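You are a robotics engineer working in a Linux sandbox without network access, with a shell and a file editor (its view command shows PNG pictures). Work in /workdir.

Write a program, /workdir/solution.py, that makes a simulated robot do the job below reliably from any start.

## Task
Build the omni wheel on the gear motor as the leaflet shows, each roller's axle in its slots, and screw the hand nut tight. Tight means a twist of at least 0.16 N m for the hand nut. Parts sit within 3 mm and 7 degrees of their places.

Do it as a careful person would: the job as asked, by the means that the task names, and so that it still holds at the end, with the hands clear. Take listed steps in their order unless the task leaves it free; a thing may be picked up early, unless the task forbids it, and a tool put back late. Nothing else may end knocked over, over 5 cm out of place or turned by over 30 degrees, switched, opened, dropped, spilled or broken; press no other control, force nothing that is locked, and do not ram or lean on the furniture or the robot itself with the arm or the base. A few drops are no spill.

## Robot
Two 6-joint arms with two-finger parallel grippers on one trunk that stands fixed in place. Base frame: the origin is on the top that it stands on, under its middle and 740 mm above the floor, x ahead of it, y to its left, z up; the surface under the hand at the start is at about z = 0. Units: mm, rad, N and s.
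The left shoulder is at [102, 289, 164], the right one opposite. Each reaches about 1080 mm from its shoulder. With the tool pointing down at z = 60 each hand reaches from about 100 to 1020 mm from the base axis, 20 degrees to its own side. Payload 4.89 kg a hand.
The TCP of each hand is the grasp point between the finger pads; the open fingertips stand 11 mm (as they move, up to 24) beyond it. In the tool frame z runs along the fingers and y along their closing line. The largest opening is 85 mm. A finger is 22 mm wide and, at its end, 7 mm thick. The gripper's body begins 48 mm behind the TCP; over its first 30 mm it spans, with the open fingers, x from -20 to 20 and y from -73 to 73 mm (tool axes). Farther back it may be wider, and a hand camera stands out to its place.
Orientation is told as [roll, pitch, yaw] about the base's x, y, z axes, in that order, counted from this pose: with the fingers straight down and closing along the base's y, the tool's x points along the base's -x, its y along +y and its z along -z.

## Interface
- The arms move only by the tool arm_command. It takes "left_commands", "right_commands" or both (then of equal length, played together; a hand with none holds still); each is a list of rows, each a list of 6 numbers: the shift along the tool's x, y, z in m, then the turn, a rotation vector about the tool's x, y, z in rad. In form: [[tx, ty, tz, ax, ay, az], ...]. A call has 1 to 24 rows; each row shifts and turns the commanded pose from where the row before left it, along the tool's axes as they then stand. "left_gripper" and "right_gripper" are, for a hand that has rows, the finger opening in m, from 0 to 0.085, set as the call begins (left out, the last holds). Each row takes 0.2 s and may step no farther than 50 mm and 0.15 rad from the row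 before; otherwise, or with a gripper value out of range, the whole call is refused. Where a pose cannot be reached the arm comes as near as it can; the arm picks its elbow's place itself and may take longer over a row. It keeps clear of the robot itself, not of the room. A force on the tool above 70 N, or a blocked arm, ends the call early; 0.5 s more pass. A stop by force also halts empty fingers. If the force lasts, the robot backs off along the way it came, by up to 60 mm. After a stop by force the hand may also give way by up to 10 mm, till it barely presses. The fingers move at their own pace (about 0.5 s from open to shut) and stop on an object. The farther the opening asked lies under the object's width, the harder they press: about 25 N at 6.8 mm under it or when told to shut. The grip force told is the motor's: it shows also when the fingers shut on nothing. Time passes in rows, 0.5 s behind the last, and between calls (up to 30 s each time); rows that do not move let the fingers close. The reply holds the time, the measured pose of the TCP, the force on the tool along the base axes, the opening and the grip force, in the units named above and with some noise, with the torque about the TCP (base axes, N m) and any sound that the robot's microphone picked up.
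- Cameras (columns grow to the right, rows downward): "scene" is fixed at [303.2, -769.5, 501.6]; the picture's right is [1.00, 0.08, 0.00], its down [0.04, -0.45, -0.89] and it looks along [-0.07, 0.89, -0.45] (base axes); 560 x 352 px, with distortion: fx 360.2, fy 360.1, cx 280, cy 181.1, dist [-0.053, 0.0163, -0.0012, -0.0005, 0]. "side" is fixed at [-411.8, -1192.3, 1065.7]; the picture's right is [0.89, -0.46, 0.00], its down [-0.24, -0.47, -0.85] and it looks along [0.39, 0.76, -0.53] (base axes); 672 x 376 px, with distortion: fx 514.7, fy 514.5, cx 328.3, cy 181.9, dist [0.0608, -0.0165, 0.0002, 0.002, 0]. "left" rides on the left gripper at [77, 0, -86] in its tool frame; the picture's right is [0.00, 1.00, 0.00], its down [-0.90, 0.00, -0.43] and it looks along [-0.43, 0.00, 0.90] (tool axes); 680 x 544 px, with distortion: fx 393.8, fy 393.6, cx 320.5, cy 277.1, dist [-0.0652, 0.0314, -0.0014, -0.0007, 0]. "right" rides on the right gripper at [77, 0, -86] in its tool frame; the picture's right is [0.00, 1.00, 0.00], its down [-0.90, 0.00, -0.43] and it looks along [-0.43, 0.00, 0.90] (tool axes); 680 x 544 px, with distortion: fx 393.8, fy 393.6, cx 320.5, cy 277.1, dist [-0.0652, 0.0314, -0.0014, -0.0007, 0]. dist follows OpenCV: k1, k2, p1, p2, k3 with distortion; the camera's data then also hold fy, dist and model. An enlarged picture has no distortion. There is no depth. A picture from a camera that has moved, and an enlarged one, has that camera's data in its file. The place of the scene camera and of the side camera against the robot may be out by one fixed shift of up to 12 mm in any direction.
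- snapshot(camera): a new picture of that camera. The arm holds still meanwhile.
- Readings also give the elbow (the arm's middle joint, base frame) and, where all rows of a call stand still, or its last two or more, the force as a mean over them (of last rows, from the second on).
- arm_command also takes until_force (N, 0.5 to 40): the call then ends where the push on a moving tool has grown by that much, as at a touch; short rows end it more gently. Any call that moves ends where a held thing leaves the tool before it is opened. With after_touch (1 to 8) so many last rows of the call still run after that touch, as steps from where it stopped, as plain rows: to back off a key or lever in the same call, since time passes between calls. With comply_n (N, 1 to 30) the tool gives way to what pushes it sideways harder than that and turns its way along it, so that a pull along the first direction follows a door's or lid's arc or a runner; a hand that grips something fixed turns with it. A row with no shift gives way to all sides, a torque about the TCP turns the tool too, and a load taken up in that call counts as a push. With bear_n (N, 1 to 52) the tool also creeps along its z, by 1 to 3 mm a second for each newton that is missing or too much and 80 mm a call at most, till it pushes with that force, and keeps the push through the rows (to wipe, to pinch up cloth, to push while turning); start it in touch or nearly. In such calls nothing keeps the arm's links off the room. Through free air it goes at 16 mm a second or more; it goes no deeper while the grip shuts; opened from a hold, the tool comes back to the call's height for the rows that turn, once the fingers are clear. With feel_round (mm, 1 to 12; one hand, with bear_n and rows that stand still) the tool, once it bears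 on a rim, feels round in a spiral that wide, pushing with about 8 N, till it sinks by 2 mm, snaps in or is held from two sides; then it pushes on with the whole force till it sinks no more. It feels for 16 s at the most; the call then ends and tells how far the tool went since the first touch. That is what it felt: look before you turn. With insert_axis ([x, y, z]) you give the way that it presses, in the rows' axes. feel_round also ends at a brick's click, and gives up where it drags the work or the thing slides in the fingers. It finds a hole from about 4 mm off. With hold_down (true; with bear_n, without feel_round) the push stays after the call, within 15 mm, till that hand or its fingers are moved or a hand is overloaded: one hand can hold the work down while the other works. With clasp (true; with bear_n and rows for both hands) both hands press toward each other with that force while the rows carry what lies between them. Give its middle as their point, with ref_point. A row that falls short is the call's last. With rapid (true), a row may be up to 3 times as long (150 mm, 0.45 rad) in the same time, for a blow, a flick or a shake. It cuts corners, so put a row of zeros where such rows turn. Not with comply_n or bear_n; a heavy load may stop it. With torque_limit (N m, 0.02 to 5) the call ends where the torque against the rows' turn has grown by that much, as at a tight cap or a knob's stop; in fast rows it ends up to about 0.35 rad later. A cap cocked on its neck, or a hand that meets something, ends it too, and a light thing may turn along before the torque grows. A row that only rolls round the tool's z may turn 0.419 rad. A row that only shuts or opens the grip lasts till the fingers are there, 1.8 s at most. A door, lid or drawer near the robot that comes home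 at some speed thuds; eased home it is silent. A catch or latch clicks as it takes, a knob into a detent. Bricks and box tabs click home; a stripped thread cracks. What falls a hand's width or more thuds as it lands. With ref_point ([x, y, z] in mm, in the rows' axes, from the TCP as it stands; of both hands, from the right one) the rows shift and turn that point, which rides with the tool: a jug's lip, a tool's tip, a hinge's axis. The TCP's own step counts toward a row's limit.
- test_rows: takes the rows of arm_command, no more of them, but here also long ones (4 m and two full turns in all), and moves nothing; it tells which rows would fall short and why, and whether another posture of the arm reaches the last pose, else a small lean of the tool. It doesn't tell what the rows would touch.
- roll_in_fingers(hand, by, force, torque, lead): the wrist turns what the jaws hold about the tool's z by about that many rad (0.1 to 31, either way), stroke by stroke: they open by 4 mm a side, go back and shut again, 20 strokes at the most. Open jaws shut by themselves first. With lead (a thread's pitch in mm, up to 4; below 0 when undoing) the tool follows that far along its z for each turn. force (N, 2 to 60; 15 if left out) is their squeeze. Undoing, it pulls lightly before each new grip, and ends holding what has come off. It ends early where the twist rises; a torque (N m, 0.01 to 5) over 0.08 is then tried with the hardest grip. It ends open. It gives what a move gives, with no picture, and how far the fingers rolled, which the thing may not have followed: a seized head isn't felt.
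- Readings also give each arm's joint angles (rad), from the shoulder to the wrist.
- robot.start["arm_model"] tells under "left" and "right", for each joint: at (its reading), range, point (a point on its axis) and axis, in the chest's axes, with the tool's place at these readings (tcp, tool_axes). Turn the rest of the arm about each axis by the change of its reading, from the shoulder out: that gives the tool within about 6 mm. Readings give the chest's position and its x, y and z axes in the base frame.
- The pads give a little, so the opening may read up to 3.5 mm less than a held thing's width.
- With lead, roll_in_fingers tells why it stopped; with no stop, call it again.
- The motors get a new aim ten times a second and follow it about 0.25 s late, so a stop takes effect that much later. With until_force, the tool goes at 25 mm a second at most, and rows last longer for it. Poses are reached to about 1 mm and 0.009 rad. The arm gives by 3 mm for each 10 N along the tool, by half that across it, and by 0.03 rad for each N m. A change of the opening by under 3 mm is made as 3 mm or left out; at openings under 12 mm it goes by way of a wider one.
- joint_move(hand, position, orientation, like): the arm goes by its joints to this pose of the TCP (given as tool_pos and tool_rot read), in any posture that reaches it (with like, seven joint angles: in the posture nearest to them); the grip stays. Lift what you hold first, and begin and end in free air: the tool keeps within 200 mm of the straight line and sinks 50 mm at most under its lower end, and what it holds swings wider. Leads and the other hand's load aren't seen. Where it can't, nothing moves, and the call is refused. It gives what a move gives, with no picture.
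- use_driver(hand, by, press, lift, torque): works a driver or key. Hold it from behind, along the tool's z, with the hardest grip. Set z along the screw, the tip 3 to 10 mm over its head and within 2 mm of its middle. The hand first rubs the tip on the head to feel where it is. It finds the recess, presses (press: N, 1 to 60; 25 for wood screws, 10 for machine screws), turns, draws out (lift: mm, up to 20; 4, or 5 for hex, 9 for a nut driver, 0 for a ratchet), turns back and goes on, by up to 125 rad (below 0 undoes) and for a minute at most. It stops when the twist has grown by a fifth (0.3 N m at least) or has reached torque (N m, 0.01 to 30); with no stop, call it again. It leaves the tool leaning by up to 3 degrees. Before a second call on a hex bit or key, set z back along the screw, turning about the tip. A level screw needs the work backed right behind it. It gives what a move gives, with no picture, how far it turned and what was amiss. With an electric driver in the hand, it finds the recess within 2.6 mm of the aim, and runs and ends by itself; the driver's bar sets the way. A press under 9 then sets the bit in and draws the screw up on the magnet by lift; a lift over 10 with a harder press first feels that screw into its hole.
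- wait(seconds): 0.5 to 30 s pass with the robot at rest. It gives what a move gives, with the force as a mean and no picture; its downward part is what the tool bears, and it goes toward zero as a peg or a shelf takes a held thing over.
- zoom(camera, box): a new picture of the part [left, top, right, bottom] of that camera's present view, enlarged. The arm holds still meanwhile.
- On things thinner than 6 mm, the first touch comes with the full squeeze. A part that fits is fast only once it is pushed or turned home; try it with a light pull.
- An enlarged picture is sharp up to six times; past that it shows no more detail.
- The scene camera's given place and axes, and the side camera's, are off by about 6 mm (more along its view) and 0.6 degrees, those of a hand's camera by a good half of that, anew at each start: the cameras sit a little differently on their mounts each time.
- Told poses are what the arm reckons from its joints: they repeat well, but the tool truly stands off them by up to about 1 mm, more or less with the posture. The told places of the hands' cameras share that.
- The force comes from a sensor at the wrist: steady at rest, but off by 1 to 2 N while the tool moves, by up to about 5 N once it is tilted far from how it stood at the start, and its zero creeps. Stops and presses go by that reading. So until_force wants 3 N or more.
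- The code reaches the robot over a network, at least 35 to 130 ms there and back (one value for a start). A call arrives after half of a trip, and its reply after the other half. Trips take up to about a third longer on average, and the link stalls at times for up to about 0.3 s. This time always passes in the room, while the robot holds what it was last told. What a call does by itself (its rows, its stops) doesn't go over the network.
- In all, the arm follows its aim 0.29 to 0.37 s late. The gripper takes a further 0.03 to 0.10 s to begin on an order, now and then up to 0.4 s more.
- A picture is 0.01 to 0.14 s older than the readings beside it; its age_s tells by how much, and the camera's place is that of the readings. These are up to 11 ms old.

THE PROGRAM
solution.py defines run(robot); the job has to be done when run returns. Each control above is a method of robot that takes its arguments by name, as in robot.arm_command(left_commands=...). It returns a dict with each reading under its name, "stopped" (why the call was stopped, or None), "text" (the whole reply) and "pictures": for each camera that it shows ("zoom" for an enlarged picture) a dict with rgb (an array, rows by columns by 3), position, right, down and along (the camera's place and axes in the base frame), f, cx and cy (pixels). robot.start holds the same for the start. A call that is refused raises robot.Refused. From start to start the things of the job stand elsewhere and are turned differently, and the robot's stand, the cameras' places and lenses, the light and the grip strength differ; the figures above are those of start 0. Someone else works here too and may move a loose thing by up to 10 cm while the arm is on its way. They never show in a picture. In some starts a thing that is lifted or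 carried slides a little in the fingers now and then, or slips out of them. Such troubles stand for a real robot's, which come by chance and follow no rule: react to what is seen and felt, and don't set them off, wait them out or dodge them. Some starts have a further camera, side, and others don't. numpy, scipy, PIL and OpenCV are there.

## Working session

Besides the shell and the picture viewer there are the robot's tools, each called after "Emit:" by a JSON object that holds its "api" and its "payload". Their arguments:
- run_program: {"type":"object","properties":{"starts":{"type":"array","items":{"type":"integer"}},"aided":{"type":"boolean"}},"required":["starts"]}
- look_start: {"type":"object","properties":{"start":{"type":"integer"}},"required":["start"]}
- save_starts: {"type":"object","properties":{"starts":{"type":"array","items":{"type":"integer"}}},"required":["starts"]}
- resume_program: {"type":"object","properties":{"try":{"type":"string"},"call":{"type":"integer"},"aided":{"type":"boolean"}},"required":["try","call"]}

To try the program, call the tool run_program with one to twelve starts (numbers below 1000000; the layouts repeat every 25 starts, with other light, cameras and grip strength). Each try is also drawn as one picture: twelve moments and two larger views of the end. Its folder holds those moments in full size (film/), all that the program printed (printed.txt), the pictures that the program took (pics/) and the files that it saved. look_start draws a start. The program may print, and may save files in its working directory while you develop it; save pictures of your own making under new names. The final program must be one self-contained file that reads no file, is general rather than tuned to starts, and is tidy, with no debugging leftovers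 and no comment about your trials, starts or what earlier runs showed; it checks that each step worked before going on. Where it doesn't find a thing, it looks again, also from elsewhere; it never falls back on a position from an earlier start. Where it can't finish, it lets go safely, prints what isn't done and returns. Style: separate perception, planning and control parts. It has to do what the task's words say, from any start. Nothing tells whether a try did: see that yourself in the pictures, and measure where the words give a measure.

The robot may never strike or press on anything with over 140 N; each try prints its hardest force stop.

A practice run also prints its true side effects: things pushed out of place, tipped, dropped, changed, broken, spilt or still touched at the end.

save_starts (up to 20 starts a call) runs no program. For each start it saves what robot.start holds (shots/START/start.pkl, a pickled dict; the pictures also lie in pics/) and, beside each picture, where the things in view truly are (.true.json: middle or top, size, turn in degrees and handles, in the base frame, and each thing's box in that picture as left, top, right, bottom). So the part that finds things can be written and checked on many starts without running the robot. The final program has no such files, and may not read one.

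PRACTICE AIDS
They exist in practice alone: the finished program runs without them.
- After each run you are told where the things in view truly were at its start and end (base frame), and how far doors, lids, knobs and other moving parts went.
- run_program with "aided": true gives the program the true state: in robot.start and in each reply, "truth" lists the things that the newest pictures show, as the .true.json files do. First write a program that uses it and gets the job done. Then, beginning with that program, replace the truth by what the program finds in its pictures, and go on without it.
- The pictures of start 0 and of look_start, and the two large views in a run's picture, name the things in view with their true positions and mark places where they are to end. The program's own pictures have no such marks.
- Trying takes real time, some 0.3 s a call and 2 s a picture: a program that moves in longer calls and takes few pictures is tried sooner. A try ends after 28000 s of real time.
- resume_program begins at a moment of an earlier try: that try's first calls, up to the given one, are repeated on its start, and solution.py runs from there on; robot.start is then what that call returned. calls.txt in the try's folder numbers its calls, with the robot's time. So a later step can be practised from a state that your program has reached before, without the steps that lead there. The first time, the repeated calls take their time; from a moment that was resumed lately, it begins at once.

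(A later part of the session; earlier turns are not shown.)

```bash
cd /workdir && cat src/d_plan.py src/e_control.py
```

```text
# ======================================================================================
# Planning
# ======================================================================================

TOOL_DOWN = np.diag([-1.0, 1.0, -1.0, 1.0])
WRIST_HEIGHT, WRIST_OFFSET, WRIST_RANGE = 242.0, 127.0, (225.0, 875.0)
TRAVEL_HEIGHT, STAND_OFF = 175.0, 85.0
FINGER_GAP = 4.0


@dataclass(eq=False)
class Grasp:
    """A way to take a thing: one of the turns that leave it looking the same, and the tool's pose after that."""

    thing: Thing
    like: np.ndarray
    hold: np.ndarray

    @property
    def tool(self):
        return self.thing.pose @ self.like @ self.hold


def hand_clearance(tool, kind, things):
    """The room that the hand has at a tool pose, holding a kind of thing or opened round it, and on its way there."""
    near = [thing for thing in things if gap_between(thing.pose, tool) < 300]
    opened = kind.width + 2 * FINGER_GAP
    stations = [(kind.width, tool)] + [(opened, tool @ shift(z=-back)) for back in (0, 12, 25, 45, STAND_OFF)]
    gap = 10.0
    for width, pose in stations + [(opened, shift(z=30) @ stations[-1][1])]:
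        hand = hand_shape(round(width))
        gap = min(gap, apply(pose, np.vstack(hand.corners))[:, 2].min() + 1, clearance(hand, pose, near))
        if gap < -1:
            break
    return gap


def like_poses(kind):
    """The turns that leave a kind of thing looking the same, each with the lean that it gives the hand."""
    if kind is not ROLLER:
        return [(turn(k * FIFTH * Z), 0.0) for k in range(5)]
    return [(turn(flip * Z) @ turn(roll * X), abs(roll))
            for flip in (0, np.pi) for roll in np.linspace(-0.48, 0.48, 9)]


def holds(kind):
    """The leans at which the fingers can take a kind of thing, each with its tool poses from deep to shallow."""
    back = finger_reach(kind.width) - kind.depth
    return [(abs(pitch), [handle @ turn(pitch * Y) @ shift(z=back + less) @ TOOL_DOWN for less in (0, 2, 3.5)])
            for handle in kind.handles for pitch in np.linspace(-0.8, 0.8, 9)]


class Reach:
    """Where one arm stands, and the routes on which its joints stay within their ranges."""

    def __init__(self, foot, outward):
        self.foot, self.outward = np.array(foot[:2], float), outward

    def coordinates(self, tool):
        """The wrist's bearing and distance from the arm's foot, the tool's height, its yaw and its lean."""
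        upright = tool @ TOOL_DOWN
        axis = upright[:3, 2]
        lean = unit(np.cross(Z, axis)) * tilt_of(upright)
        offset = (place_of(tool) + WRIST_HEIGHT * axis)[:2] - self.foot
        bearing, distance = np.arctan2(offset[1], offset[0]), np.linalg.norm(offset)
        heading = self.heading(bearing, distance)
        yaw = heading + wrap(yaw_of(turn(-lean) @ upright) - heading)
        return np.array([bearing, distance, tool[2, 3], yaw, *lean[:2]])

    def heading(self, bearing, distance):
        return bearing + self.outward * np.arcsin(min(WRIST_OFFSET / distance, 1))

    def twist(self, tool):
        """How far the last joint is turned from its middle."""
        bearing, distance, _, yaw, _, _ = self.coordinates(tool)
        return yaw - self.heading(bearing, distance)

    def tool_at(self, bearing, distance, height, yaw, lean_x=0.0, lean_y=0.0):
        upright = turn((lean_x, lean_y, 0)) @ turn(yaw * Z)
        wrist = self.foot + distance * np.array([np.cos(bearing), np.sin(bearing)])
        return shift(*(wrist - WRIST_HEIGHT * upright[:2, 2]), height) @ upright @ TOOL_DOWN

    def route(self, start, goal):
        """Up, round the arm's foot at a safe height, and down to goal."""
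        first, last = self.coordinates(start), self.coordinates(goal)
        if gap_between(start, goal) < 12 and np.abs(first - last)[3:].max() < 0.15:
            return [goal]
        first[2], last[2] = max(first[2], TRAVEL_HEIGHT), max(last[2], TRAVEL_HEIGHT)
        legs = int(np.clip(np.abs(last - first)[[0, 3]].max() / 0.3, 2, 16))
        return [self.tool_at(*point) for point in np.linspace(first, last, legs + 1)] + [goal]

    def parking(self, far):
        """A pose where the arm is out of the other's way: ahead of its foot, or far, behind the robot."""
        bearing, distance = (self.outward * 2.52, 450) if far else (0, 360)
        return self.tool_at(bearing, distance, 420, self.heading(bearing, distance))

    def effort(self, start, goal):
        """The cost of turning the hand from start to goal, and of ending near a limit of the joints."""
        twist, distance = self.twist(goal), self.coordinates(goal)[1]
        cramped = 10 * max(abs(twist) - 2.85, 0) + 0.05 * abs(distance - np.clip(distance, *WRIST_RANGE))
        return 0.01 * abs(twist - self.twist(start)) + 0.015 * abs(twist) + cramped


def attitudes(thing, reach, start):
    """The ways an arm may face a thing to take it, the easiest first: (cost, like-looking turn, holds)."""
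    options = []
    for (like, _), (pitch, depths) in itertools.product(like_poses(thing.kind), holds(thing.kind)):
        tool = thing.pose @ like @ depths[0]
        options.append((tilt_of(tool @ TOOL_DOWN) + pitch + reach.effort(start, tool), like, depths))
    return sorted(options, key=lambda option: option[0])


def grasps(thing, obstacles, reach, start, limit, margin):
    """Grasps of a thing that cost less than limit and leave the hand a margin of room, the easiest first."""
    for cost, like, depths in attitudes(thing, reach, start):
        if cost > limit:
            return
        for hold in depths:
            if hand_clearance(thing.pose @ like @ hold, thing.kind, obstacles) >= margin:
                yield Grasp(thing, like, hold)
                break


def settings(load, seat, obstacles, reach, start):
    """The like-looking turns of a seat at which the hand can set its load there, the roomiest first."""
    options = []
    for like, _ in like_poses(load.kind):
        tool = seat @ like @ load.hold
        room = hand_clearance(tool, load.kind, obstacles)
        if room > -0.5:
            options.append((tilt_of(tool @ TOOL_DOWN) + reach.effort(start, tool) + 0.2 * max(5 - room, 0), like))
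    return [like for _, like in sorted(options, key=lambda option: option[0])]


def screwing_start(load, seat, reach):
    """The like-looking turn of the nut's seat that leaves the last joint the longest clockwise stroke."""
    options = [(reach.twist(seat @ like @ load.hold), like) for like, _ in like_poses(NUT)]
    return max((option for option in options if option[0] < 2.8), key=lambda option: option[0])[1]


def upward(tool, feet):
    """Directions in which the hand may leave a low place, the best first: away from an arm's foot if one is near."""
    outward = min((place_of(tool)[:2] - foot for foot in feet), key=np.linalg.norm)
    slants = list(unit(ring(0.45, 1, 8, np.arctan2(outward[1], outward[0]))))
    near = int(np.linalg.norm(outward) < 200)
    return slants[:near] + [Z, -tool[:3, 2]] + slants[near:]


def rise(direction, start=4 * Z):
    """Shifts that lift a load: straight up at first, then in a direction, then up again."""
    first = start + 12 * Z
    return [first, first + 60 * direction, first + 60 * direction + 35 * Z]


def ways_out(thing, directions, obstacles):
    """Shifts that take a thing from where it lies into free air, sideways first if something hangs over it."""
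    def room(*corners):
        steps = sample_line(np.array(corners), 7)[0]
        return min(clearance(thing.kind.shape, shift(*step) @ thing.pose, apart) for step in [corners[0], *steps])

    apart = [other for other in obstacles if clearance(thing.kind.shape, thing.pose, [other]) > 0]
    raised = 4 * Z
    asides = [raised] + [raised + aside for distance in (8, 16, 28, 45) for aside in ring(distance, 0, 12)]
    for margin, aside, direction in itertools.product((4, 1.5), asides, directions[:3]):
        if (room(*rise(direction, aside)) >= margin
                and room(raised, aside + 0.1 * Z) >= min(margin, room(raised, raised + 0.1 * Z)) - 0.5):
            yield [raised, aside, *rise(direction, aside)]
    yield from ([raised, *rise(direction)] for direction in directions)


def in_row(roller, other):
    """Whether another roller or a holder lies in the same row as a roller."""
    along, across, _ = apply(inverse(roller.pose), other.place)
    return abs(along) < 10 and abs(across) < (220 if other.kind is ROLLER else 115)


def holder_pull(roller, loose, feet):
    """How to draw a holder along by one of its rollers if the next lies too near an arm's foot, or None."""
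    for other, foot in itertools.product(loose, feet):
        if other.kind is ROLLER and in_row(roller, other) and gap_between(roller.pose, other.pose) < 60:
            way = roller.pose[:3, 1] * [1, 1, 0]
            way *= np.sign(way @ (roller.place - other.place))
            outward = other.place[:2] - foot
            if np.linalg.norm(outward) < 134 and unit(outward) @ way[:2] > 0.6:
                return way * min(150 - np.linalg.norm(outward), 35)
    return None


def free_spots(kind, obstacles, motor):
    """Level poses on the bare bench with room for a thing of a kind and the hand, the best first."""
    spots = box(np.arange(240, 480 - kind.radius, 15), np.arange(-320, 480, 15), [0])
    taken = np.vstack([apply(thing.pose, thing.kind.shape.skin[::5]) for thing in obstacles])
    room = KDTree(taken[:, :2]).query(spots[:, :2])[0] - kind.radius
    order = np.argsort(0.03 * np.linalg.norm(spots - motor.place, axis=1) - np.minimum(room, 70))
    height = -kind.shape.extent[0, 2]
    return [level(spot + height * Z) for spot in spots[order[:20]]]


def roller_seats(plate):
    """The poses of the five rollers on a plate, in an order that keeps it balanced."""
    slot = shift(SLOT_RADIUS, 0, plate.kind.top - AXLE_DEPTH) @ turn(np.pi / 2 * Z)
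    return [plate.pose @ turn((plate.kind.spoke + (k + 0.5) * FIFTH) * Z) @ slot for k in (0, 2, 4, 1, 3)]


def plate_seat(shaft, below):
    """The pose of a plate on the shaft, on top of the plates below and turned like them within its play."""
    yaw = yaw_of(shaft.pose)
    if below:
        yaw += np.clip(wrap(yaw_of(below[-1].pose) - yaw, FIFTH), -0.045, 0.045)
    nominal = FLANGE_TOP + sum(plate.kind.top for plate in below)
    height = (nominal + below[-1].place[2] + below[-1].kind.top) / 2 if below else nominal
    return level((*shaft.place[:2], height), yaw)


def next_step(shaft, built):
    """The kind of part that the leaflet adds next to the things built so far, and its seat."""
    plates = [thing for thing in built if thing.kind in PLATES]
    if len(plates) == len(PLATES):
        return NUT, level((*shaft.place[:2], STUD_TOP - NUT_PLAY))
    for seat in roller_seats(plates[-1]) if plates else ():
        if all(gap_between(seat, thing.pose) > 10 for thing in built):
            return ROLLER, seat
    return PLATES[len(plates)], plate_seat(shaft, plates)


# ======================================================================================
# Control
# ======================================================================================

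GIVE_ALONG, GIVE_ACROSS = 0.3, 0.15  # mm for each N on the tool
NUT_TORQUE = 0.3                     # N m


class Trouble(Exception):
    """A step went wrong in a way that looking again and trying again may mend."""


class Arm:
    """One arm with its gripper and its camera."""

    def __init__(self, robot, side):
        self.robot, self.side = robot, side
        self.reach = Reach(robot.start["arm_model"][side]["point"][0], 1 if side == "left" else -1)
        self.offset = np.zeros(3)
        self.note(robot.start)
        self.aim = self.pose
        self.lens = Picture(robot.start["pictures"][side])
        self.mount = inverse(self.pose) @ self.lens.told
        self.correction = None
        self.load = None

    def note(self, reply):
        """Take in the readings of a reply, and return why its call was stopped, if it was."""
        self.pose = shift(*self.offset + reply[f"{self.side}_tool_pos"])
        self.pose[:3, :3] = Rotation.from_euler("xyz", reply[f"{self.side}_tool_rot"]).as_matrix() @ TOOL_DOWN[:3, :3]
        self.force = np.array(reply[f"{self.side}_wrist_force"], float)
        self.width = reply[f"{self.side}_grip_width"]
        self.torque, self.reply = reply[f"{self.side}_torque"], reply  #DEV
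        if DEV.notes(reply): print("   note:", reply["time_s"], DEV.notes(reply), "| at", tfmt(self.pose), self.force, self.torque, self.width)  #DEV
        return reply.get("stopped")

    def call(self, control, **arguments):
        try:
            return getattr(self.robot, control)(**arguments)
        except self.robot.Refused as refusal:
            raise Trouble(f"{control} was refused ({refusal})") from refusal

    def rows(self, poses):
        steps = [inverse(before) @ after for before, after in zip([self.aim] + poses, poses)]
        return {f"{self.side}_commands": [[*map(float, place_of(s) / 1000), *map(float, rotvec_of(s))] for s in steps]}

    def can_follow(self, poses):
        try:
            return "fall short" not in self.call("test_rows", **self.rows(poses))["text"]
        except Trouble:
            return False

    def play(self, poses, opening=None, **options):
        """Send one row for each pose. Returns why the robot stopped early, or None."""
        if opening is not None:
            options[f"{self.side}_gripper"] = float(np.clip(opening, 0, 85)) / 1000
        for first in range(0, len(poses), 24):
            batch, start = poses[first:first + 24], self.aim
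            stopped = self.note(self.call("arm_command", **self.rows(batch), **options))
            self.aim = batch[-1]
            if stopped:
                way = unit(place_of(self.aim) - place_of(start))
                on_line = shift(*way * (way @ (place_of(self.pose) - place_of(self.aim)))) @ self.aim
                self.aim = on_line if self.is_at(on_line, 1.5) else self.pose
                return stopped
        return None

    def straight(self, waypoints, stride=45.0):
        """Poses no more than a row apart on straight legs through the waypoints."""
        poses = []
        for start, end in zip([self.aim] + waypoints, waypoints):
            step = inverse(start) @ end
            way = np.concatenate([place_of(step), rotvec_of(step)])
            count = int(np.ceil(max(np.linalg.norm(way[:3]) / stride, np.linalg.norm(way[3:]) / 0.14) - 1e-6))
            poses += [start @ nudge(way * (k + 1) / count) for k in range(count)]
        return poses or waypoints[-1:]

    def is_at(self, goal, slack=1):
        return alike(goal, self.pose, 1.3 * slack, 0.013 * slack)

    def grips(self, kind):
        return abs(self.width - kind.width) < 4

    def check_load(self):
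        if self.load and not self.grips(self.load.kind):
            raise Trouble(f"the {self.load.kind.name} slipped out of the fingers")

    def move(self, *waypoints, stride=45.0, opening=None):
        """Go through free air and come to rest at the last waypoint."""
        goal = waypoints[-1]
        stopped = self.play(self.straight(list(waypoints), stride) + [goal], opening)
        if not stopped and not self.is_at(goal, 1.5):
            print("   off aim", tfmt(goal), "at", tfmt(self.pose), self.force)  #DEV
            self.aim = self.pose
            if self.is_at(goal, 8):
                stopped = self.play(self.straight([goal]) + [goal])
        self.check_load()
        if stopped or not self.is_at(goal, 4):
            self.aim = self.pose
            raise Trouble(f"the {self.side} arm didn't get where it was sent ({stopped or 'out of reach'})")
        miss = inverse(self.aim) @ self.pose
        self.aim = self.aim @ nudge(0.3 * np.concatenate([place_of(miss), rotvec_of(miss)]))

    def travel(self, goal, opening=None, stride=45.0):
        self.move(*self.reach.route(self.aim, goal), opening=opening, stride=stride)

    def leave(self, ways):
        """Go slowly by the first of the ways, each a list of shifts, that the arm can follow. Returns whether any."""
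        for way in ways:
            waypoints = [shift(*step) @ self.aim for step in way]
            if self.can_follow(waypoints):
                self.move(*waypoints, stride=12)
                return True
        return False

    def feel(self, goal, force, stride):
        """Go straight and slowly to goal, and stop at a touch. Returns how far short of goal the tool stands."""
        way = unit(place_of(goal) - place_of(self.aim))
        stopped = self.play(self.straight([goal], stride) + [goal], until_force=force)
        self.check_load()
        if stopped and "as much as was asked" not in stopped:
            raise Trouble(f"the {self.side} arm was stopped ({stopped})")
        if not stopped and not self.is_at(goal, 2.5):
            self.aim = self.pose
        return float(way @ (place_of(goal) - place_of(self.pose)))

    def yielding(self):
        """The level shift by which the tool would give way to what pushes it sideways."""
        return shift(*np.clip(GIVE_ACROSS * self.force[:2], -1.5, 1.5))

    def grip(self, opening):
        self.play([self.aim] * 3, opening)
        print("   grip", opening, "->", self.width, self.reply[self.side + "_grasp_force"], self.force)  #DEV

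    def open_for(self, kind):
        opening = kind.width + 2 * FINGER_GAP
        if abs(self.width - opening) > 1.5:
            self.grip(opening)

    def let_go(self):
        """Open the fingers a little and draw them back out."""
        self.load = None
        self.grip(self.width + 2 * FINGER_GAP - 1.5)
        self.back_out()

    def back_out(self):
        self.move(self.aim @ shift(z=-20), stride=10)
        self.move(self.aim @ shift(z=20 - STAND_OFF))

    def press_and_turn(self, angle):
        """Turn the load clockwise about its axis, or back, with a light push and without pushing it sideways."""
        for _ in range(3):
            axis = self.load.thing_at(self.aim).pose
            poses = [axis @ turn(-part * Z) @ self.load.hold for part in np.linspace(0, angle / 3, 16)[1:]]
            stopped = self.play(poses + poses[-1:] * 2, bear_n=4, torque_limit=NUT_TORQUE)
            self.aim = shift(z=self.pose[2, 3] - self.aim[2, 3] - GIVE_ALONG * 3) @ self.aim
            print("   turned", tfmt(self.pose), self.force, self.torque)  #DEV
            self.check_load()
            if stopped:
                return
            self.play([self.yielding() @ self.aim] * 2)

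    def load_is_fast(self):
        """Whether the load withstands a light pull upward."""
        rest, height = self.aim, self.pose[2, 3]
        self.play([shift(z=rise) @ rest for rise in (1, 2, 3, 4, 4, 4)])
        risen = self.pose[2, 3] - height
        print("   pulled", risen, self.force)  #DEV
        self.play([shift(z=rise) @ rest for rise in (2, 1, 1)])
        self.check_load()
        return risen < 1.5

    def screw(self):
        """Roll the nut down its thread in the fingers. Returns whether the twist rose to NUT_TORQUE."""
        self.load = None
        stopped = self.note(self.call("roll_in_fingers", hand=self.side, by=25, force=25,
                                      torque=NUT_TORQUE, lead=THREAD_PITCH))
        self.aim = self.pose
        return bool(stopped) and "torque asked for" in stopped

    def take_offset(self, offset):
        """Count this arm's readings as shifted by offset from now on."""
        self.offset = self.offset + offset
        self.pose, self.aim = shift(*offset) @ self.pose, shift(*offset) @ self.aim

    def look(self, *things):
        """A picture from the hand's camera, enlarged round the things if there are any."""
        part = None
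        if things:
            corners = np.vstack([apply(thing.pose, thing.kind.shape.skin[::7]) for thing in things])
            local = apply(inverse(self.pose @ self.mount), corners)
            pixels = self.lens.pixels(local)
            low, high = pixels.min(axis=0), pixels.max(axis=0)
            half = self.lens.size * max((high - low + 28 * self.lens.focal / local[:, 2].mean()) / self.lens.size) / 2
            if half[0] < 0.4 * self.lens.size[0]:
                middle = np.clip((low + high) / 2, half, self.lens.size - half)
                part = [int(value) for value in (*(middle - half), *(middle + half))]
        reply = self.call("zoom", camera=self.side, box=part) if part else self.call("snapshot", camera=self.side)
        picture = Picture(reply["pictures"]["zoom" if part else self.side], self.correction, self.offset)
        picture.screens = [(hand_shape(round(self.width), True), self.pose)]
        return picture

    def view(self, target, distance, twist, pitch):
        """Go, with open fingers, to where target shows in the clear part of the picture."""
        heading = self.reach.heading(*self.reach.coordinates(level(target) @ TOOL_DOWN)[:2])
        attitude = turn((heading - self.reach.outward * twist) * Z) @ turn(pitch * Y) @ TOOL_DOWN
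        ahead = apply(attitude @ self.mount, distance * unit(np.array([0, -0.2, 1])))
        self.travel(shift(*target - ahead) @ attitude, 85)
```

```bash
cd /workdir && cat src/f_job.py
```

```text
# ======================================================================================
# The job
# ======================================================================================

BENCH = (-40, -520, 590, 660)
# Places and attitudes (yaw, pitch) of the right hand from which its camera sees the bench.
VIEWS = [((370, -130, 340), 0, 0.55), ((370, -170, 340), 0, 0), ((370, 260, 340), 0, 0.5), ((370, 290, 340), 0, 0)]
FURTHER_VIEWS = [((330, -330, 330), -0.8, 0.2), ((420, -360, 330), 0, 0.4), ((260, -20, 330), 1.2, 0.1),
                 ((450, 60, 330), 0, 0.1), ((400, 480, 300), 0.6, 0), ((400, 480, 300), 0, 0.5)]
MOST_TROUBLES = 25
FAULTS = (Trouble, ValueError, QhullError, cv2.error)  # a fit that breaks down is met like any other trouble


class GiveUp(Exception):
    """The job can't be finished."""


class Cell:
    """The two arms, of which one works while the other is parked, and the record of what lies where."""

    def __init__(self, robot):
        self.left, self.right = Arm(robot, "left"), Arm(robot, "right")
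        self.feet = (self.left.reach.foot, self.right.reach.foot)
        self.arm = None
        self.motor = self.shaft = None
        self.built, self.loose = [], []

    @property
    def wheel(self):
        return [self.motor, self.shaft, *self.built] if self.motor else []

    @property
    def things(self):
        return self.wheel + self.loose

    @property
    def unbuilt(self):
        """How many things of each kind are not on the wheel."""
        return {kind: count - sum(thing.kind is kind for thing in self.built) for kind, count in KIT.items()}

    @property
    def top_plate(self):
        return next((thing for thing in reversed(self.built) if thing.kind in PLATES), None)

    def use(self, arm):
        """Park the other arm and make this one ready to work."""
        if arm is not self.arm:
            idle = self.left if arm is self.right else self.right
            idle.travel(idle.reach.parking(False))
            if idle is self.left:
                idle.travel(idle.reach.parking(True))
            if self.arm:
                arm.travel(arm.reach.parking(False))
            self.arm = arm
        if arm.correction is None and self.motor:
            marks = [self.top_plate] if self.built else self.wheel
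            correction, seen, support = camera_correction(self.circle(marks), marks, without(self.wheel, *marks))
            print("calibrated", arm.side, fmt(correction), [fmt(t.pose) for t in seen], support)  #DEV
            if support < 0.6:
                raise Trouble(f"the {arm.side} camera doesn't show the motor clearly")
            arm.correction = correction
            arm.take_offset(marks[-1].place - seen[-1].place)
        return arm

    def circle(self, things):
        """Close pictures of things on the motor's axis, from four sides."""
        pictures = []
        for twist, pitch in ((0, 0.3), (-1.5, -0.1), (0, -0.2), (1.6, 0.1)):
            self.arm.view(np.array([*things[0].place[:2], 55 + things[0].place[2] / 2]), 235, twist, pitch)
            pictures.append(self.arm.look(*things))
        return pictures

    def scan(self, views):
        """A picture of the bench from each of the views that the right arm can reach."""
        arm = self.use(self.right)
        for place, yaw, pitch in views:
            tool = level(place, yaw) @ turn(pitch * Y) @ TOOL_DOWN
            if arm.can_follow(arm.reach.route(arm.aim, tool)):
                arm.travel(tool, 85)
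                yield arm.look()

    def find_motor(self):
        """Find the motor and its shaft, and with them how the right camera sits on its mount."""
        for picture in self.scan(VIEWS + FURTHER_VIEWS):
            for motor in distinct(find(picture, MOTOR, BENCH), 1):
                motor.pose[2, 3] = 0
                pictures = self.circle([motor, Thing(SHAFT, motor.pose)])
                _, (motor,), _ = camera_correction(pictures, [motor])
                correction, things, support = camera_correction(pictures, [motor, shaft_on(motor, pictures)])
                print("calibrated", fmt(correction), [fmt(t.pose) for t in things], support)  #DEV
                if support > 0.7:
                    self.right.correction, (self.motor, self.shaft) = correction, things
                    return
        raise GiveUp("the gear motor wasn't found")

    def survey(self, strays=()):
        """Look for all loose things anew, from further views as well while a part is missing."""
        wanted = self.unbuilt
        found = {kind: [(thing, 9) for thing in strays if thing.kind is kind] for kind in wanted}
        found[HOLDER] = [(thing, 0) for thing in self.loose if thing.kind is HOLDER]
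        for seen, picture in enumerate(self.scan(VIEWS + FURTHER_VIEWS), 1):
            for kind, count in wanted.items():
                found[kind] += find(picture, kind, BENCH, count, self.wheel + list(strays)) if count else []
            known = {kind: distinct(found[kind], count) for kind, count in wanted.items()}
            self.loose = sum(known.values(), [])
            missing = [kind for kind in wanted if kind is not HOLDER and len(known[kind]) < wanted[kind]]
            DEV.draw(picture, self.loose, "survey")  #DEV
            if seen >= len(VIEWS) and not missing:
                break
        for thing in without(self.loose, *strays):
            if thing.kind not in PLATES or tilt_of(thing.pose) < 0.05:
                height = thing.kind.rest if thing.place[2] < thing.kind.rest + 6 else thing.place[2]
                thing.pose = level((*thing.place[:2], height), yaw_of(thing.pose))
        for thing in self.loose: print("  ", thing.kind.name, fmt(thing.pose))  #DEV

    def inspect(self):
        """Look at the wheel from above and bring its record up to date. Returns the parts that lie on it askew."""
        arm = self.arm
        plate = self.top_plate
        height = plate.place[2] + plate.kind.top if plate else FLANGE_TOP
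        arm.view(np.array([*self.shaft.place[:2], height]), 215, 0, -0.15)
        picture = arm.look(plate or Thing(BLUE, self.shaft.pose @ shift(z=height)))
        if plate:
            self.built = self.built[:self.built.index(plate) + 1]
            seats = roller_seats(plate) if plate.kind is not GREEN else []
            self.refit(picture, plate, [Thing(ROLLER, seat) for seat in seats])
            rollers = [seated(picture, ROLLER, seat, self.wheel) for seat in roller_seats(plate)[:len(seats)]]
            self.built += without(rollers, None)
        kind, seat = next_step(self.shaft, self.built)
        if kind in PLATES:
            self.built += without([seated(picture, kind, seat, self.wheel)], None)
        if kind is not next_step(self.shaft, self.built)[0]:
            return []
        heights = np.arange(seat[2, 3], STUD_TOP + 10, 9) if kind in PLATES else seat[2, 3] + np.array([-8, 0, 9, 18])
        found = find(picture, kind, round_about(self.shaft.place, 75), 1, self.wheel, heights)
        fitted = [thing for thing in self.built if thing.kind is kind]
        strays = distinct([entry for entry in found if covers(picture, entry[0], fitted) < 0.7], 3)
        DEV.draw(picture, self.built + strays, "inspect")  #DEV
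        print("inspected", len(self.built), [(t.kind.name, fmt(t.pose)) for t in strays])  #DEV
        return strays

    def refit(self, picture, plate, more=()):
        """Follow a plate that has shifted within its play on the shaft."""
        others = without(self.wheel, plate) + list(more)
        seen, support = fit([picture], plate, (1.5, 1.5, 1, 0.03, 0.03, 0.04), others)
        print("   plate", fmt(seen.pose), "%.2f" % support)  #DEV
        if support > 0.6:
            plate.pose = seen.pose


class Job:
    """The steps of the leaflet, each checked, and what to do when one goes wrong."""

    def __init__(self, robot):
        self.cell = Cell(robot)
        self.bad_tools = []
        self.reaching_in = False
        self.tight = False

    def choose(self, kind):
        """An arm, and a grasp of a loose thing of the kind that it can reach: upright and roomy if there is one."""
        cell = self.cell
        things = sorted((thing for thing in cell.loose if thing.kind is kind),
                        key=lambda thing: gap_between(thing.pose, cell.shaft.pose))
        if not things:
            raise GiveUp(f"no {kind.name} is left in sight")
        easy = any(thing.place[1] < 0 or attitudes(thing, cell.right.reach, cell.right.aim)[0][0] < 0.35
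                   for thing in things)
        for arm in (cell.right, cell.left) if easy else (cell.left, cell.right):
            cell.use(arm).open_for(kind)
            for (limit, margin), thing in itertools.product(((0.5, 2.0), (3.0, 2.0), (3.0, 0.8)), things):
                for grasp in grasps(thing, without(cell.things, thing), arm.reach, arm.aim, limit, margin):
                    tool = grasp.tool
                    if any(alike(bad, tool, 15, 0.5) for bad in self.bad_tools):
                        continue
                    way_in = arm.reach.route(arm.aim, tool @ shift(z=-STAND_OFF)) + [tool @ shift(z=-35), tool]
                    if arm.can_follow(way_in + [shift(*step) @ tool for step in rise(upward(tool, cell.feet)[0])]):
                        print("grasp", kind.name, arm.side, tfmt(tool), limit, margin, arm.reply["time_s"])  #DEV
                        return arm, grasp
        self.bad_tools.clear()
        raise Trouble(f"neither hand can get at the {kind.name}")

    def approach(self, kind):
        """Stand over a loose thing of the kind, with a grasp that a close look has confirmed."""
        for _ in range(4):
            arm, grasp = self.choose(kind)
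            thing, planned = grasp.thing, grasp.tool
            others = without(self.cell.things, thing)
            arm.travel(planned @ shift(z=-STAND_OFF))
            picture = arm.look(thing)
            seen = locate(picture, thing, [other for other in others if other.kind is not HOLDER])
            DEV.draw(picture, [seen or thing], "pick")  #DEV
            if seen is None:
                self.bad_tools.append(planned)
                raise Trouble(f"the {kind.name} doesn't show where it was seen")
            thing.pose = seen.pose
            tool = grasp.tool
            if (alike(tool, planned, 9, 0.15) and hand_clearance(tool, kind, others) > 0
                    and arm.can_follow([tool @ shift(z=-35), tool])):
                return arm, grasp
        raise Trouble(f"no safe grasp of the {kind.name} was found")

    def take(self, kind):
        """Close the fingers on a loose thing of the kind, and return that thing."""
        arm, grasp = self.approach(kind)
        self.reaching_in = True
        self.bad_tools.append(grasp.tool)
        arm.move(grasp.tool @ shift(z=-35))
        if arm.feel(grasp.tool, 5, 3.5) > 2.5 and arm.feel(grasp.tool, 5, 2) > 2.5:
            raise Trouble(f"the fingers met something at the {kind.name}")
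        arm.grip(0)
        if not arm.grips(kind):
            arm.open_for(kind)
            raise Trouble(f"the fingers didn't close on the {kind.name}")
        self.bad_tools.pop()
        self.reaching_in = False
        arm.load = Load(kind, inverse(grasp.thing.pose @ grasp.like) @ arm.pose)
        self.cell.loose.remove(grasp.thing)
        return grasp.thing

    def lift(self, thing):
        """Lift a thing that was just taken, after drawing its holder out from beside an arm's foot if need be."""
        cell, arm = self.cell, self.cell.arm
        pull = holder_pull(thing, cell.loose, cell.feet) if thing.kind is ROLLER else None
        if pull is not None:
            drawn = pull - unit(pull) * max(arm.feel(shift(*pull) @ arm.aim, 12, 3), 0)
            arm.move(shift(*-unit(pull)) @ arm.aim)
            print("   drew the holder", pull, drawn, arm.force)  #DEV
            for other in [thing] + cell.loose:
                if other.kind in (ROLLER, HOLDER) and in_row(thing, other):
                    other.pose = shift(*drawn - unit(pull)) @ other.pose
        if not arm.leave(ways_out(thing, upward(arm.aim, cell.feet), cell.things)):
            self.bad_tools.append(arm.aim)
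            arm.let_go()
            raise Trouble(f"the {thing.kind.name} can't be lifted with this grasp")

    def put_down(self):
        """Set the load down on a free spot of the bench."""
        cell, arm = self.cell, self.cell.arm
        load = arm.load
        for spot in free_spots(load.kind, cell.things, cell.motor):
            for like in settings(load, spot, cell.things, arm.reach, arm.aim)[:3] or [np.eye(4)]:
                tool = spot @ like @ load.hold
                if arm.can_follow(arm.reach.route(arm.aim, shift(z=45) @ tool) + [tool]):
                    arm.travel(shift(z=45) @ tool, stride=30)
                    arm.feel(shift(z=-6) @ tool, 3.5, 2.5)
                    print("   put down", fmt(load.thing_at(arm.pose).pose))  #DEV
                    return arm.let_go()
        raise Trouble(f"there is no free spot for the {load.kind.name}")

    def measure_load(self, *more):
        """Look how the load sits between the fingers. Returns the picture."""
        arm = self.cell.arm
        picture = arm.look(arm.load.thing_at(arm.pose), *more)
        load = held(picture, arm.load, arm.pose)
        DEV.draw(picture, [(load or arm.load).thing_at(arm.pose)] + self.cell.wheel, "hover")  #DEV
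        if load is None:
            raise Trouble(f"the {arm.load.kind.name} doesn't sit between the fingers as it should")
        arm.load = load
        return picture

    def hover(self, seat, height):
        """Bring the load to a height over its seat. Returns the seat, turned as the load is, and a picture."""
        cell, arm = self.cell, self.cell.arm
        for _ in range(3):
            load = arm.load
            if load.kind is NUT:
                upright = tilt_of(load.hold @ TOOL_DOWN) < 0.06 and np.linalg.norm(load.hold[:2, 3]) < 4
                likes = [screwing_start(load, seat, arm.reach)] if upright else []
            else:
                likes = settings(load, seat, cell.things, arm.reach, arm.aim)
            tools = ((like, seat @ like @ load.hold) for like in likes)
            like = next((like for like, tool in tools
                         if arm.can_follow(arm.reach.route(arm.aim, tool) + [tool @ shift(z=-STAND_OFF)])), None)
            if like is None:
                break
            print("   setting", tfmt(seat @ like @ load.hold), hand_clearance(seat @ like @ load.hold, load.kind, cell.things))  #DEV
            arm.travel(shift(z=height) @ seat @ like @ load.hold, stride=30)
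            picture = self.measure_load(cell.top_plate if load.kind is ROLLER else cell.shaft)
            if alike(load.hold, arm.load.hold, 4, 0.06):
                return seat @ like, picture
        raise Trouble(f"the {arm.load.kind.name} has to be taken anew to go to its place")

    def lower(self, seat, start, force, slack):
        """Lower the load from a height `start` onto its seat. Returns whether it got there; if not, it is back up."""
        arm = self.cell.arm
        home = seat @ arm.load.hold
        arm.move(shift(z=start) @ home, stride=10)
        for push in (force, force + 4):
            above = arm.feel(shift(z=-1.8) @ home, push, 2 if start > 20 else 1.3) - 1.8
            print("   down", "%.1f" % above, fmt(inverse(seat) @ arm.load.thing_at(arm.pose).pose), arm.force, arm.torque)  #DEV
            if above < slack:
                return True
            home = arm.yielding() @ home
            arm.play([shift(z=above + 2) @ home] * 2)
        arm.move(shift(z=start) @ home, stride=5)
        return False

    def confirm(self, kind, seat):
        """Let go, and see that the thing sits in its place."""
        cell, arm = self.cell, self.cell.arm
        arm.let_go()
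        picture = arm.look(cell.top_plate if kind is ROLLER else Thing(kind, seat))
        if kind is ROLLER:
            cell.refit(picture, cell.top_plate, [Thing(kind, seat)])
            seat = min(roller_seats(cell.top_plate), key=lambda other: gap_between(other, seat))
        thing = seated(picture, kind, seat, cell.wheel)
        DEV.draw(picture, cell.built + [thing or Thing(kind, seat)], "seated")  #DEV
        if thing is None:
            raise Trouble(f"the {kind.name} doesn't sit in its place")
        cell.built.append(thing)

    def mount_plate(self, kind, seat):
        self.lift(self.take(kind))
        arm, over_stud = self.cell.arm, STUD_TOP - seat[2, 3]
        for _ in range(3):
            seat, _ = self.hover(seat, over_stud + 18)
            arm.move(shift(z=over_stud - 6) @ seat @ arm.load.hold, stride=10)
            self.measure_load()
            if self.lower(seat, over_stud - 8, 6, 2.3):
                return self.confirm(kind, seat)
        raise Trouble(f"the {kind.name} doesn't go down the shaft")

    def mount_roller(self, seat):
        cell, plate = self.cell, self.cell.top_plate
        slot = inverse(plate.pose) @ seat
        self.lift(self.take(ROLLER))
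        for _ in range(3):
            seat, picture = self.hover(plate.pose @ slot, 28)
            turned = inverse(plate.pose) @ seat
            cell.refit(picture, plate, [cell.arm.load.thing_at(cell.arm.pose)])
            if self.lower(plate.pose @ turned, 16, 3.5, 3.0):
                return self.confirm(ROLLER, plate.pose @ turned)
        raise Trouble("the roller doesn't go into its slots")

    def mount_nut(self, seat):
        """Set the nut on the stud, start its thread and screw it tight."""
        cell = self.cell
        nut = self.take(NUT)
        arm = cell.arm
        on_stud = np.linalg.norm(nut.place[:2] - seat[:2, 3]) < 3 and abs(nut.place[2] - seat[2, 3]) < 9
        if not (on_stud and arm.load_is_fast()):
            self.lift(nut)
            self.start_thread(seat)
        self.reaching_in = True
        if not any(arm.screw() for _ in range(5)):
            raise Trouble("the hand nut doesn't get tight")
        arm.back_out()
        self.reaching_in = False
        self.check_nut()

    def start_thread(self, seat):
        """Feel the nut onto the stud's tip and turn it till it withstands a pull."""
        arm = self.cell.arm
        for aside in [np.zeros(3), *ring(1.2, 0, 6)]:
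            turned, _ = self.hover(seat, 28)
            if self.lower(shift(*aside) @ turned, 11, 3.5, 2.0):
                stroke = arm.reach.twist(arm.aim) + 2.8
                for angle in (stroke, -1.5, 1.5):
                    arm.press_and_turn(angle)
                    if angle > 0 and arm.load_is_fast():
                        return
                arm.move(shift(z=15) @ arm.aim, stride=5)
        raise Trouble("the hand nut doesn't take the thread")

    def check_nut(self):
        """See that the nut, which doesn't turn any more, has come down on the green plate."""
        cell, arm = self.cell, self.cell.arm
        plate = cell.top_plate
        seat = level((*cell.shaft.place[:2], plate.place[2] + GREEN.top))
        picture = arm.look(Thing(NUT, seat))
        nuts = distinct(find(picture, NUT, round_about(cell.shaft.place, 10), 1, (), seat[2, 3] + np.array([0, 6])), 1)
        print("nut", [fmt(n.pose) for n in nuts], fmt(seat))  #DEV
        DEV.draw(picture, nuts, "nut")  #DEV
        if not nuts or nuts[0].place[2] > seat[2, 3] + 4.2:
            raise Trouble("the hand nut hasn't come down on the wheel")
        cell.built += nuts
        self.tight = True

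    def free_hand(self):
        """Get the working hand empty and up into free air."""
        arm = self.cell.arm
        if arm is None:
            return
        if arm.load and not arm.grips(arm.load.kind):
            arm.load = None
        if self.reaching_in:
            self.reaching_in = False
            arm.back_out()
        climb = TRAVEL_HEIGHT - arm.aim[2, 3]
        if climb > 2 and not arm.leave([way * climb / way[2]] for way in upward(arm.aim, self.cell.feet)):
            raise Trouble(f"the {arm.side} hand finds no way up")
        if arm.load:
            self.put_down()

    def take_stock(self):
        """Find out anew where everything is."""
        cell = self.cell
        self.free_hand()
        if cell.motor:
            cell.survey(cell.inspect())
        else:
            cell.find_motor()
            cell.survey()

    def advance(self):
        """Do the leaflet's next step; a plate goes on only when all rollers under it are seen to sit."""
        cell = self.cell
        DEV.checkpoint(self)  #DEV
        kind, seat = next_step(cell.shaft, cell.built)
        if kind in (WHITE, GREEN):
            cell.inspect()
            if next_step(cell.shaft, cell.built)[0] is not kind:
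                raise Trouble("a roller has come out of its slots")
        if kind is ROLLER:
            self.mount_roller(seat)
        elif kind is NUT:
            self.mount_nut(seat)
        else:
            self.mount_plate(kind, seat)

    def build(self):
        for _ in range(MOST_TROUBLES):
            try:
                self.take_stock()
                while not self.tight:
                    self.advance()
                return
            except FAULTS as trouble:
                if not isinstance(trouble, Trouble): import traceback; builtins.print(traceback.format_exc())  #DEV
                print(f"Looking again: {trouble}.")
        raise GiveUp("too much went wrong")

    def withdraw(self):
        """Let go of anything held and take the hand away from the wheel."""
        arm = self.cell.arm
        for last_try in (False, False, True) if arm else ():
            try:
                if last_try and arm.load:
                    arm.feel(shift(z=-arm.aim[2, 3]) @ arm.aim, 3.5, 4)
                    arm.let_go()
                self.free_hand()
                return arm.travel(arm.reach.parking(False))
            except FAULTS as trouble:
                print(f"While withdrawing: {trouble}.")

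    def left_to_do(self):
        return ", ".join(f"{kind.name} ({count})" for kind, count in self.cell.unbuilt.items()
                         if count and kind is not HOLDER)


def run(robot):
    robot = DEV.wrap(robot)  #DEV
    job = Job(robot)
    DEV.restore(job, robot)  #DEV
    try:
        job.build()
        print("Done: the wheel is built and its hand nut is tight.")
    except GiveUp as reason:
        print(f"Not done, as {reason}. Still to be fitted: {job.left_to_do()}.")
    job.withdraw()
```

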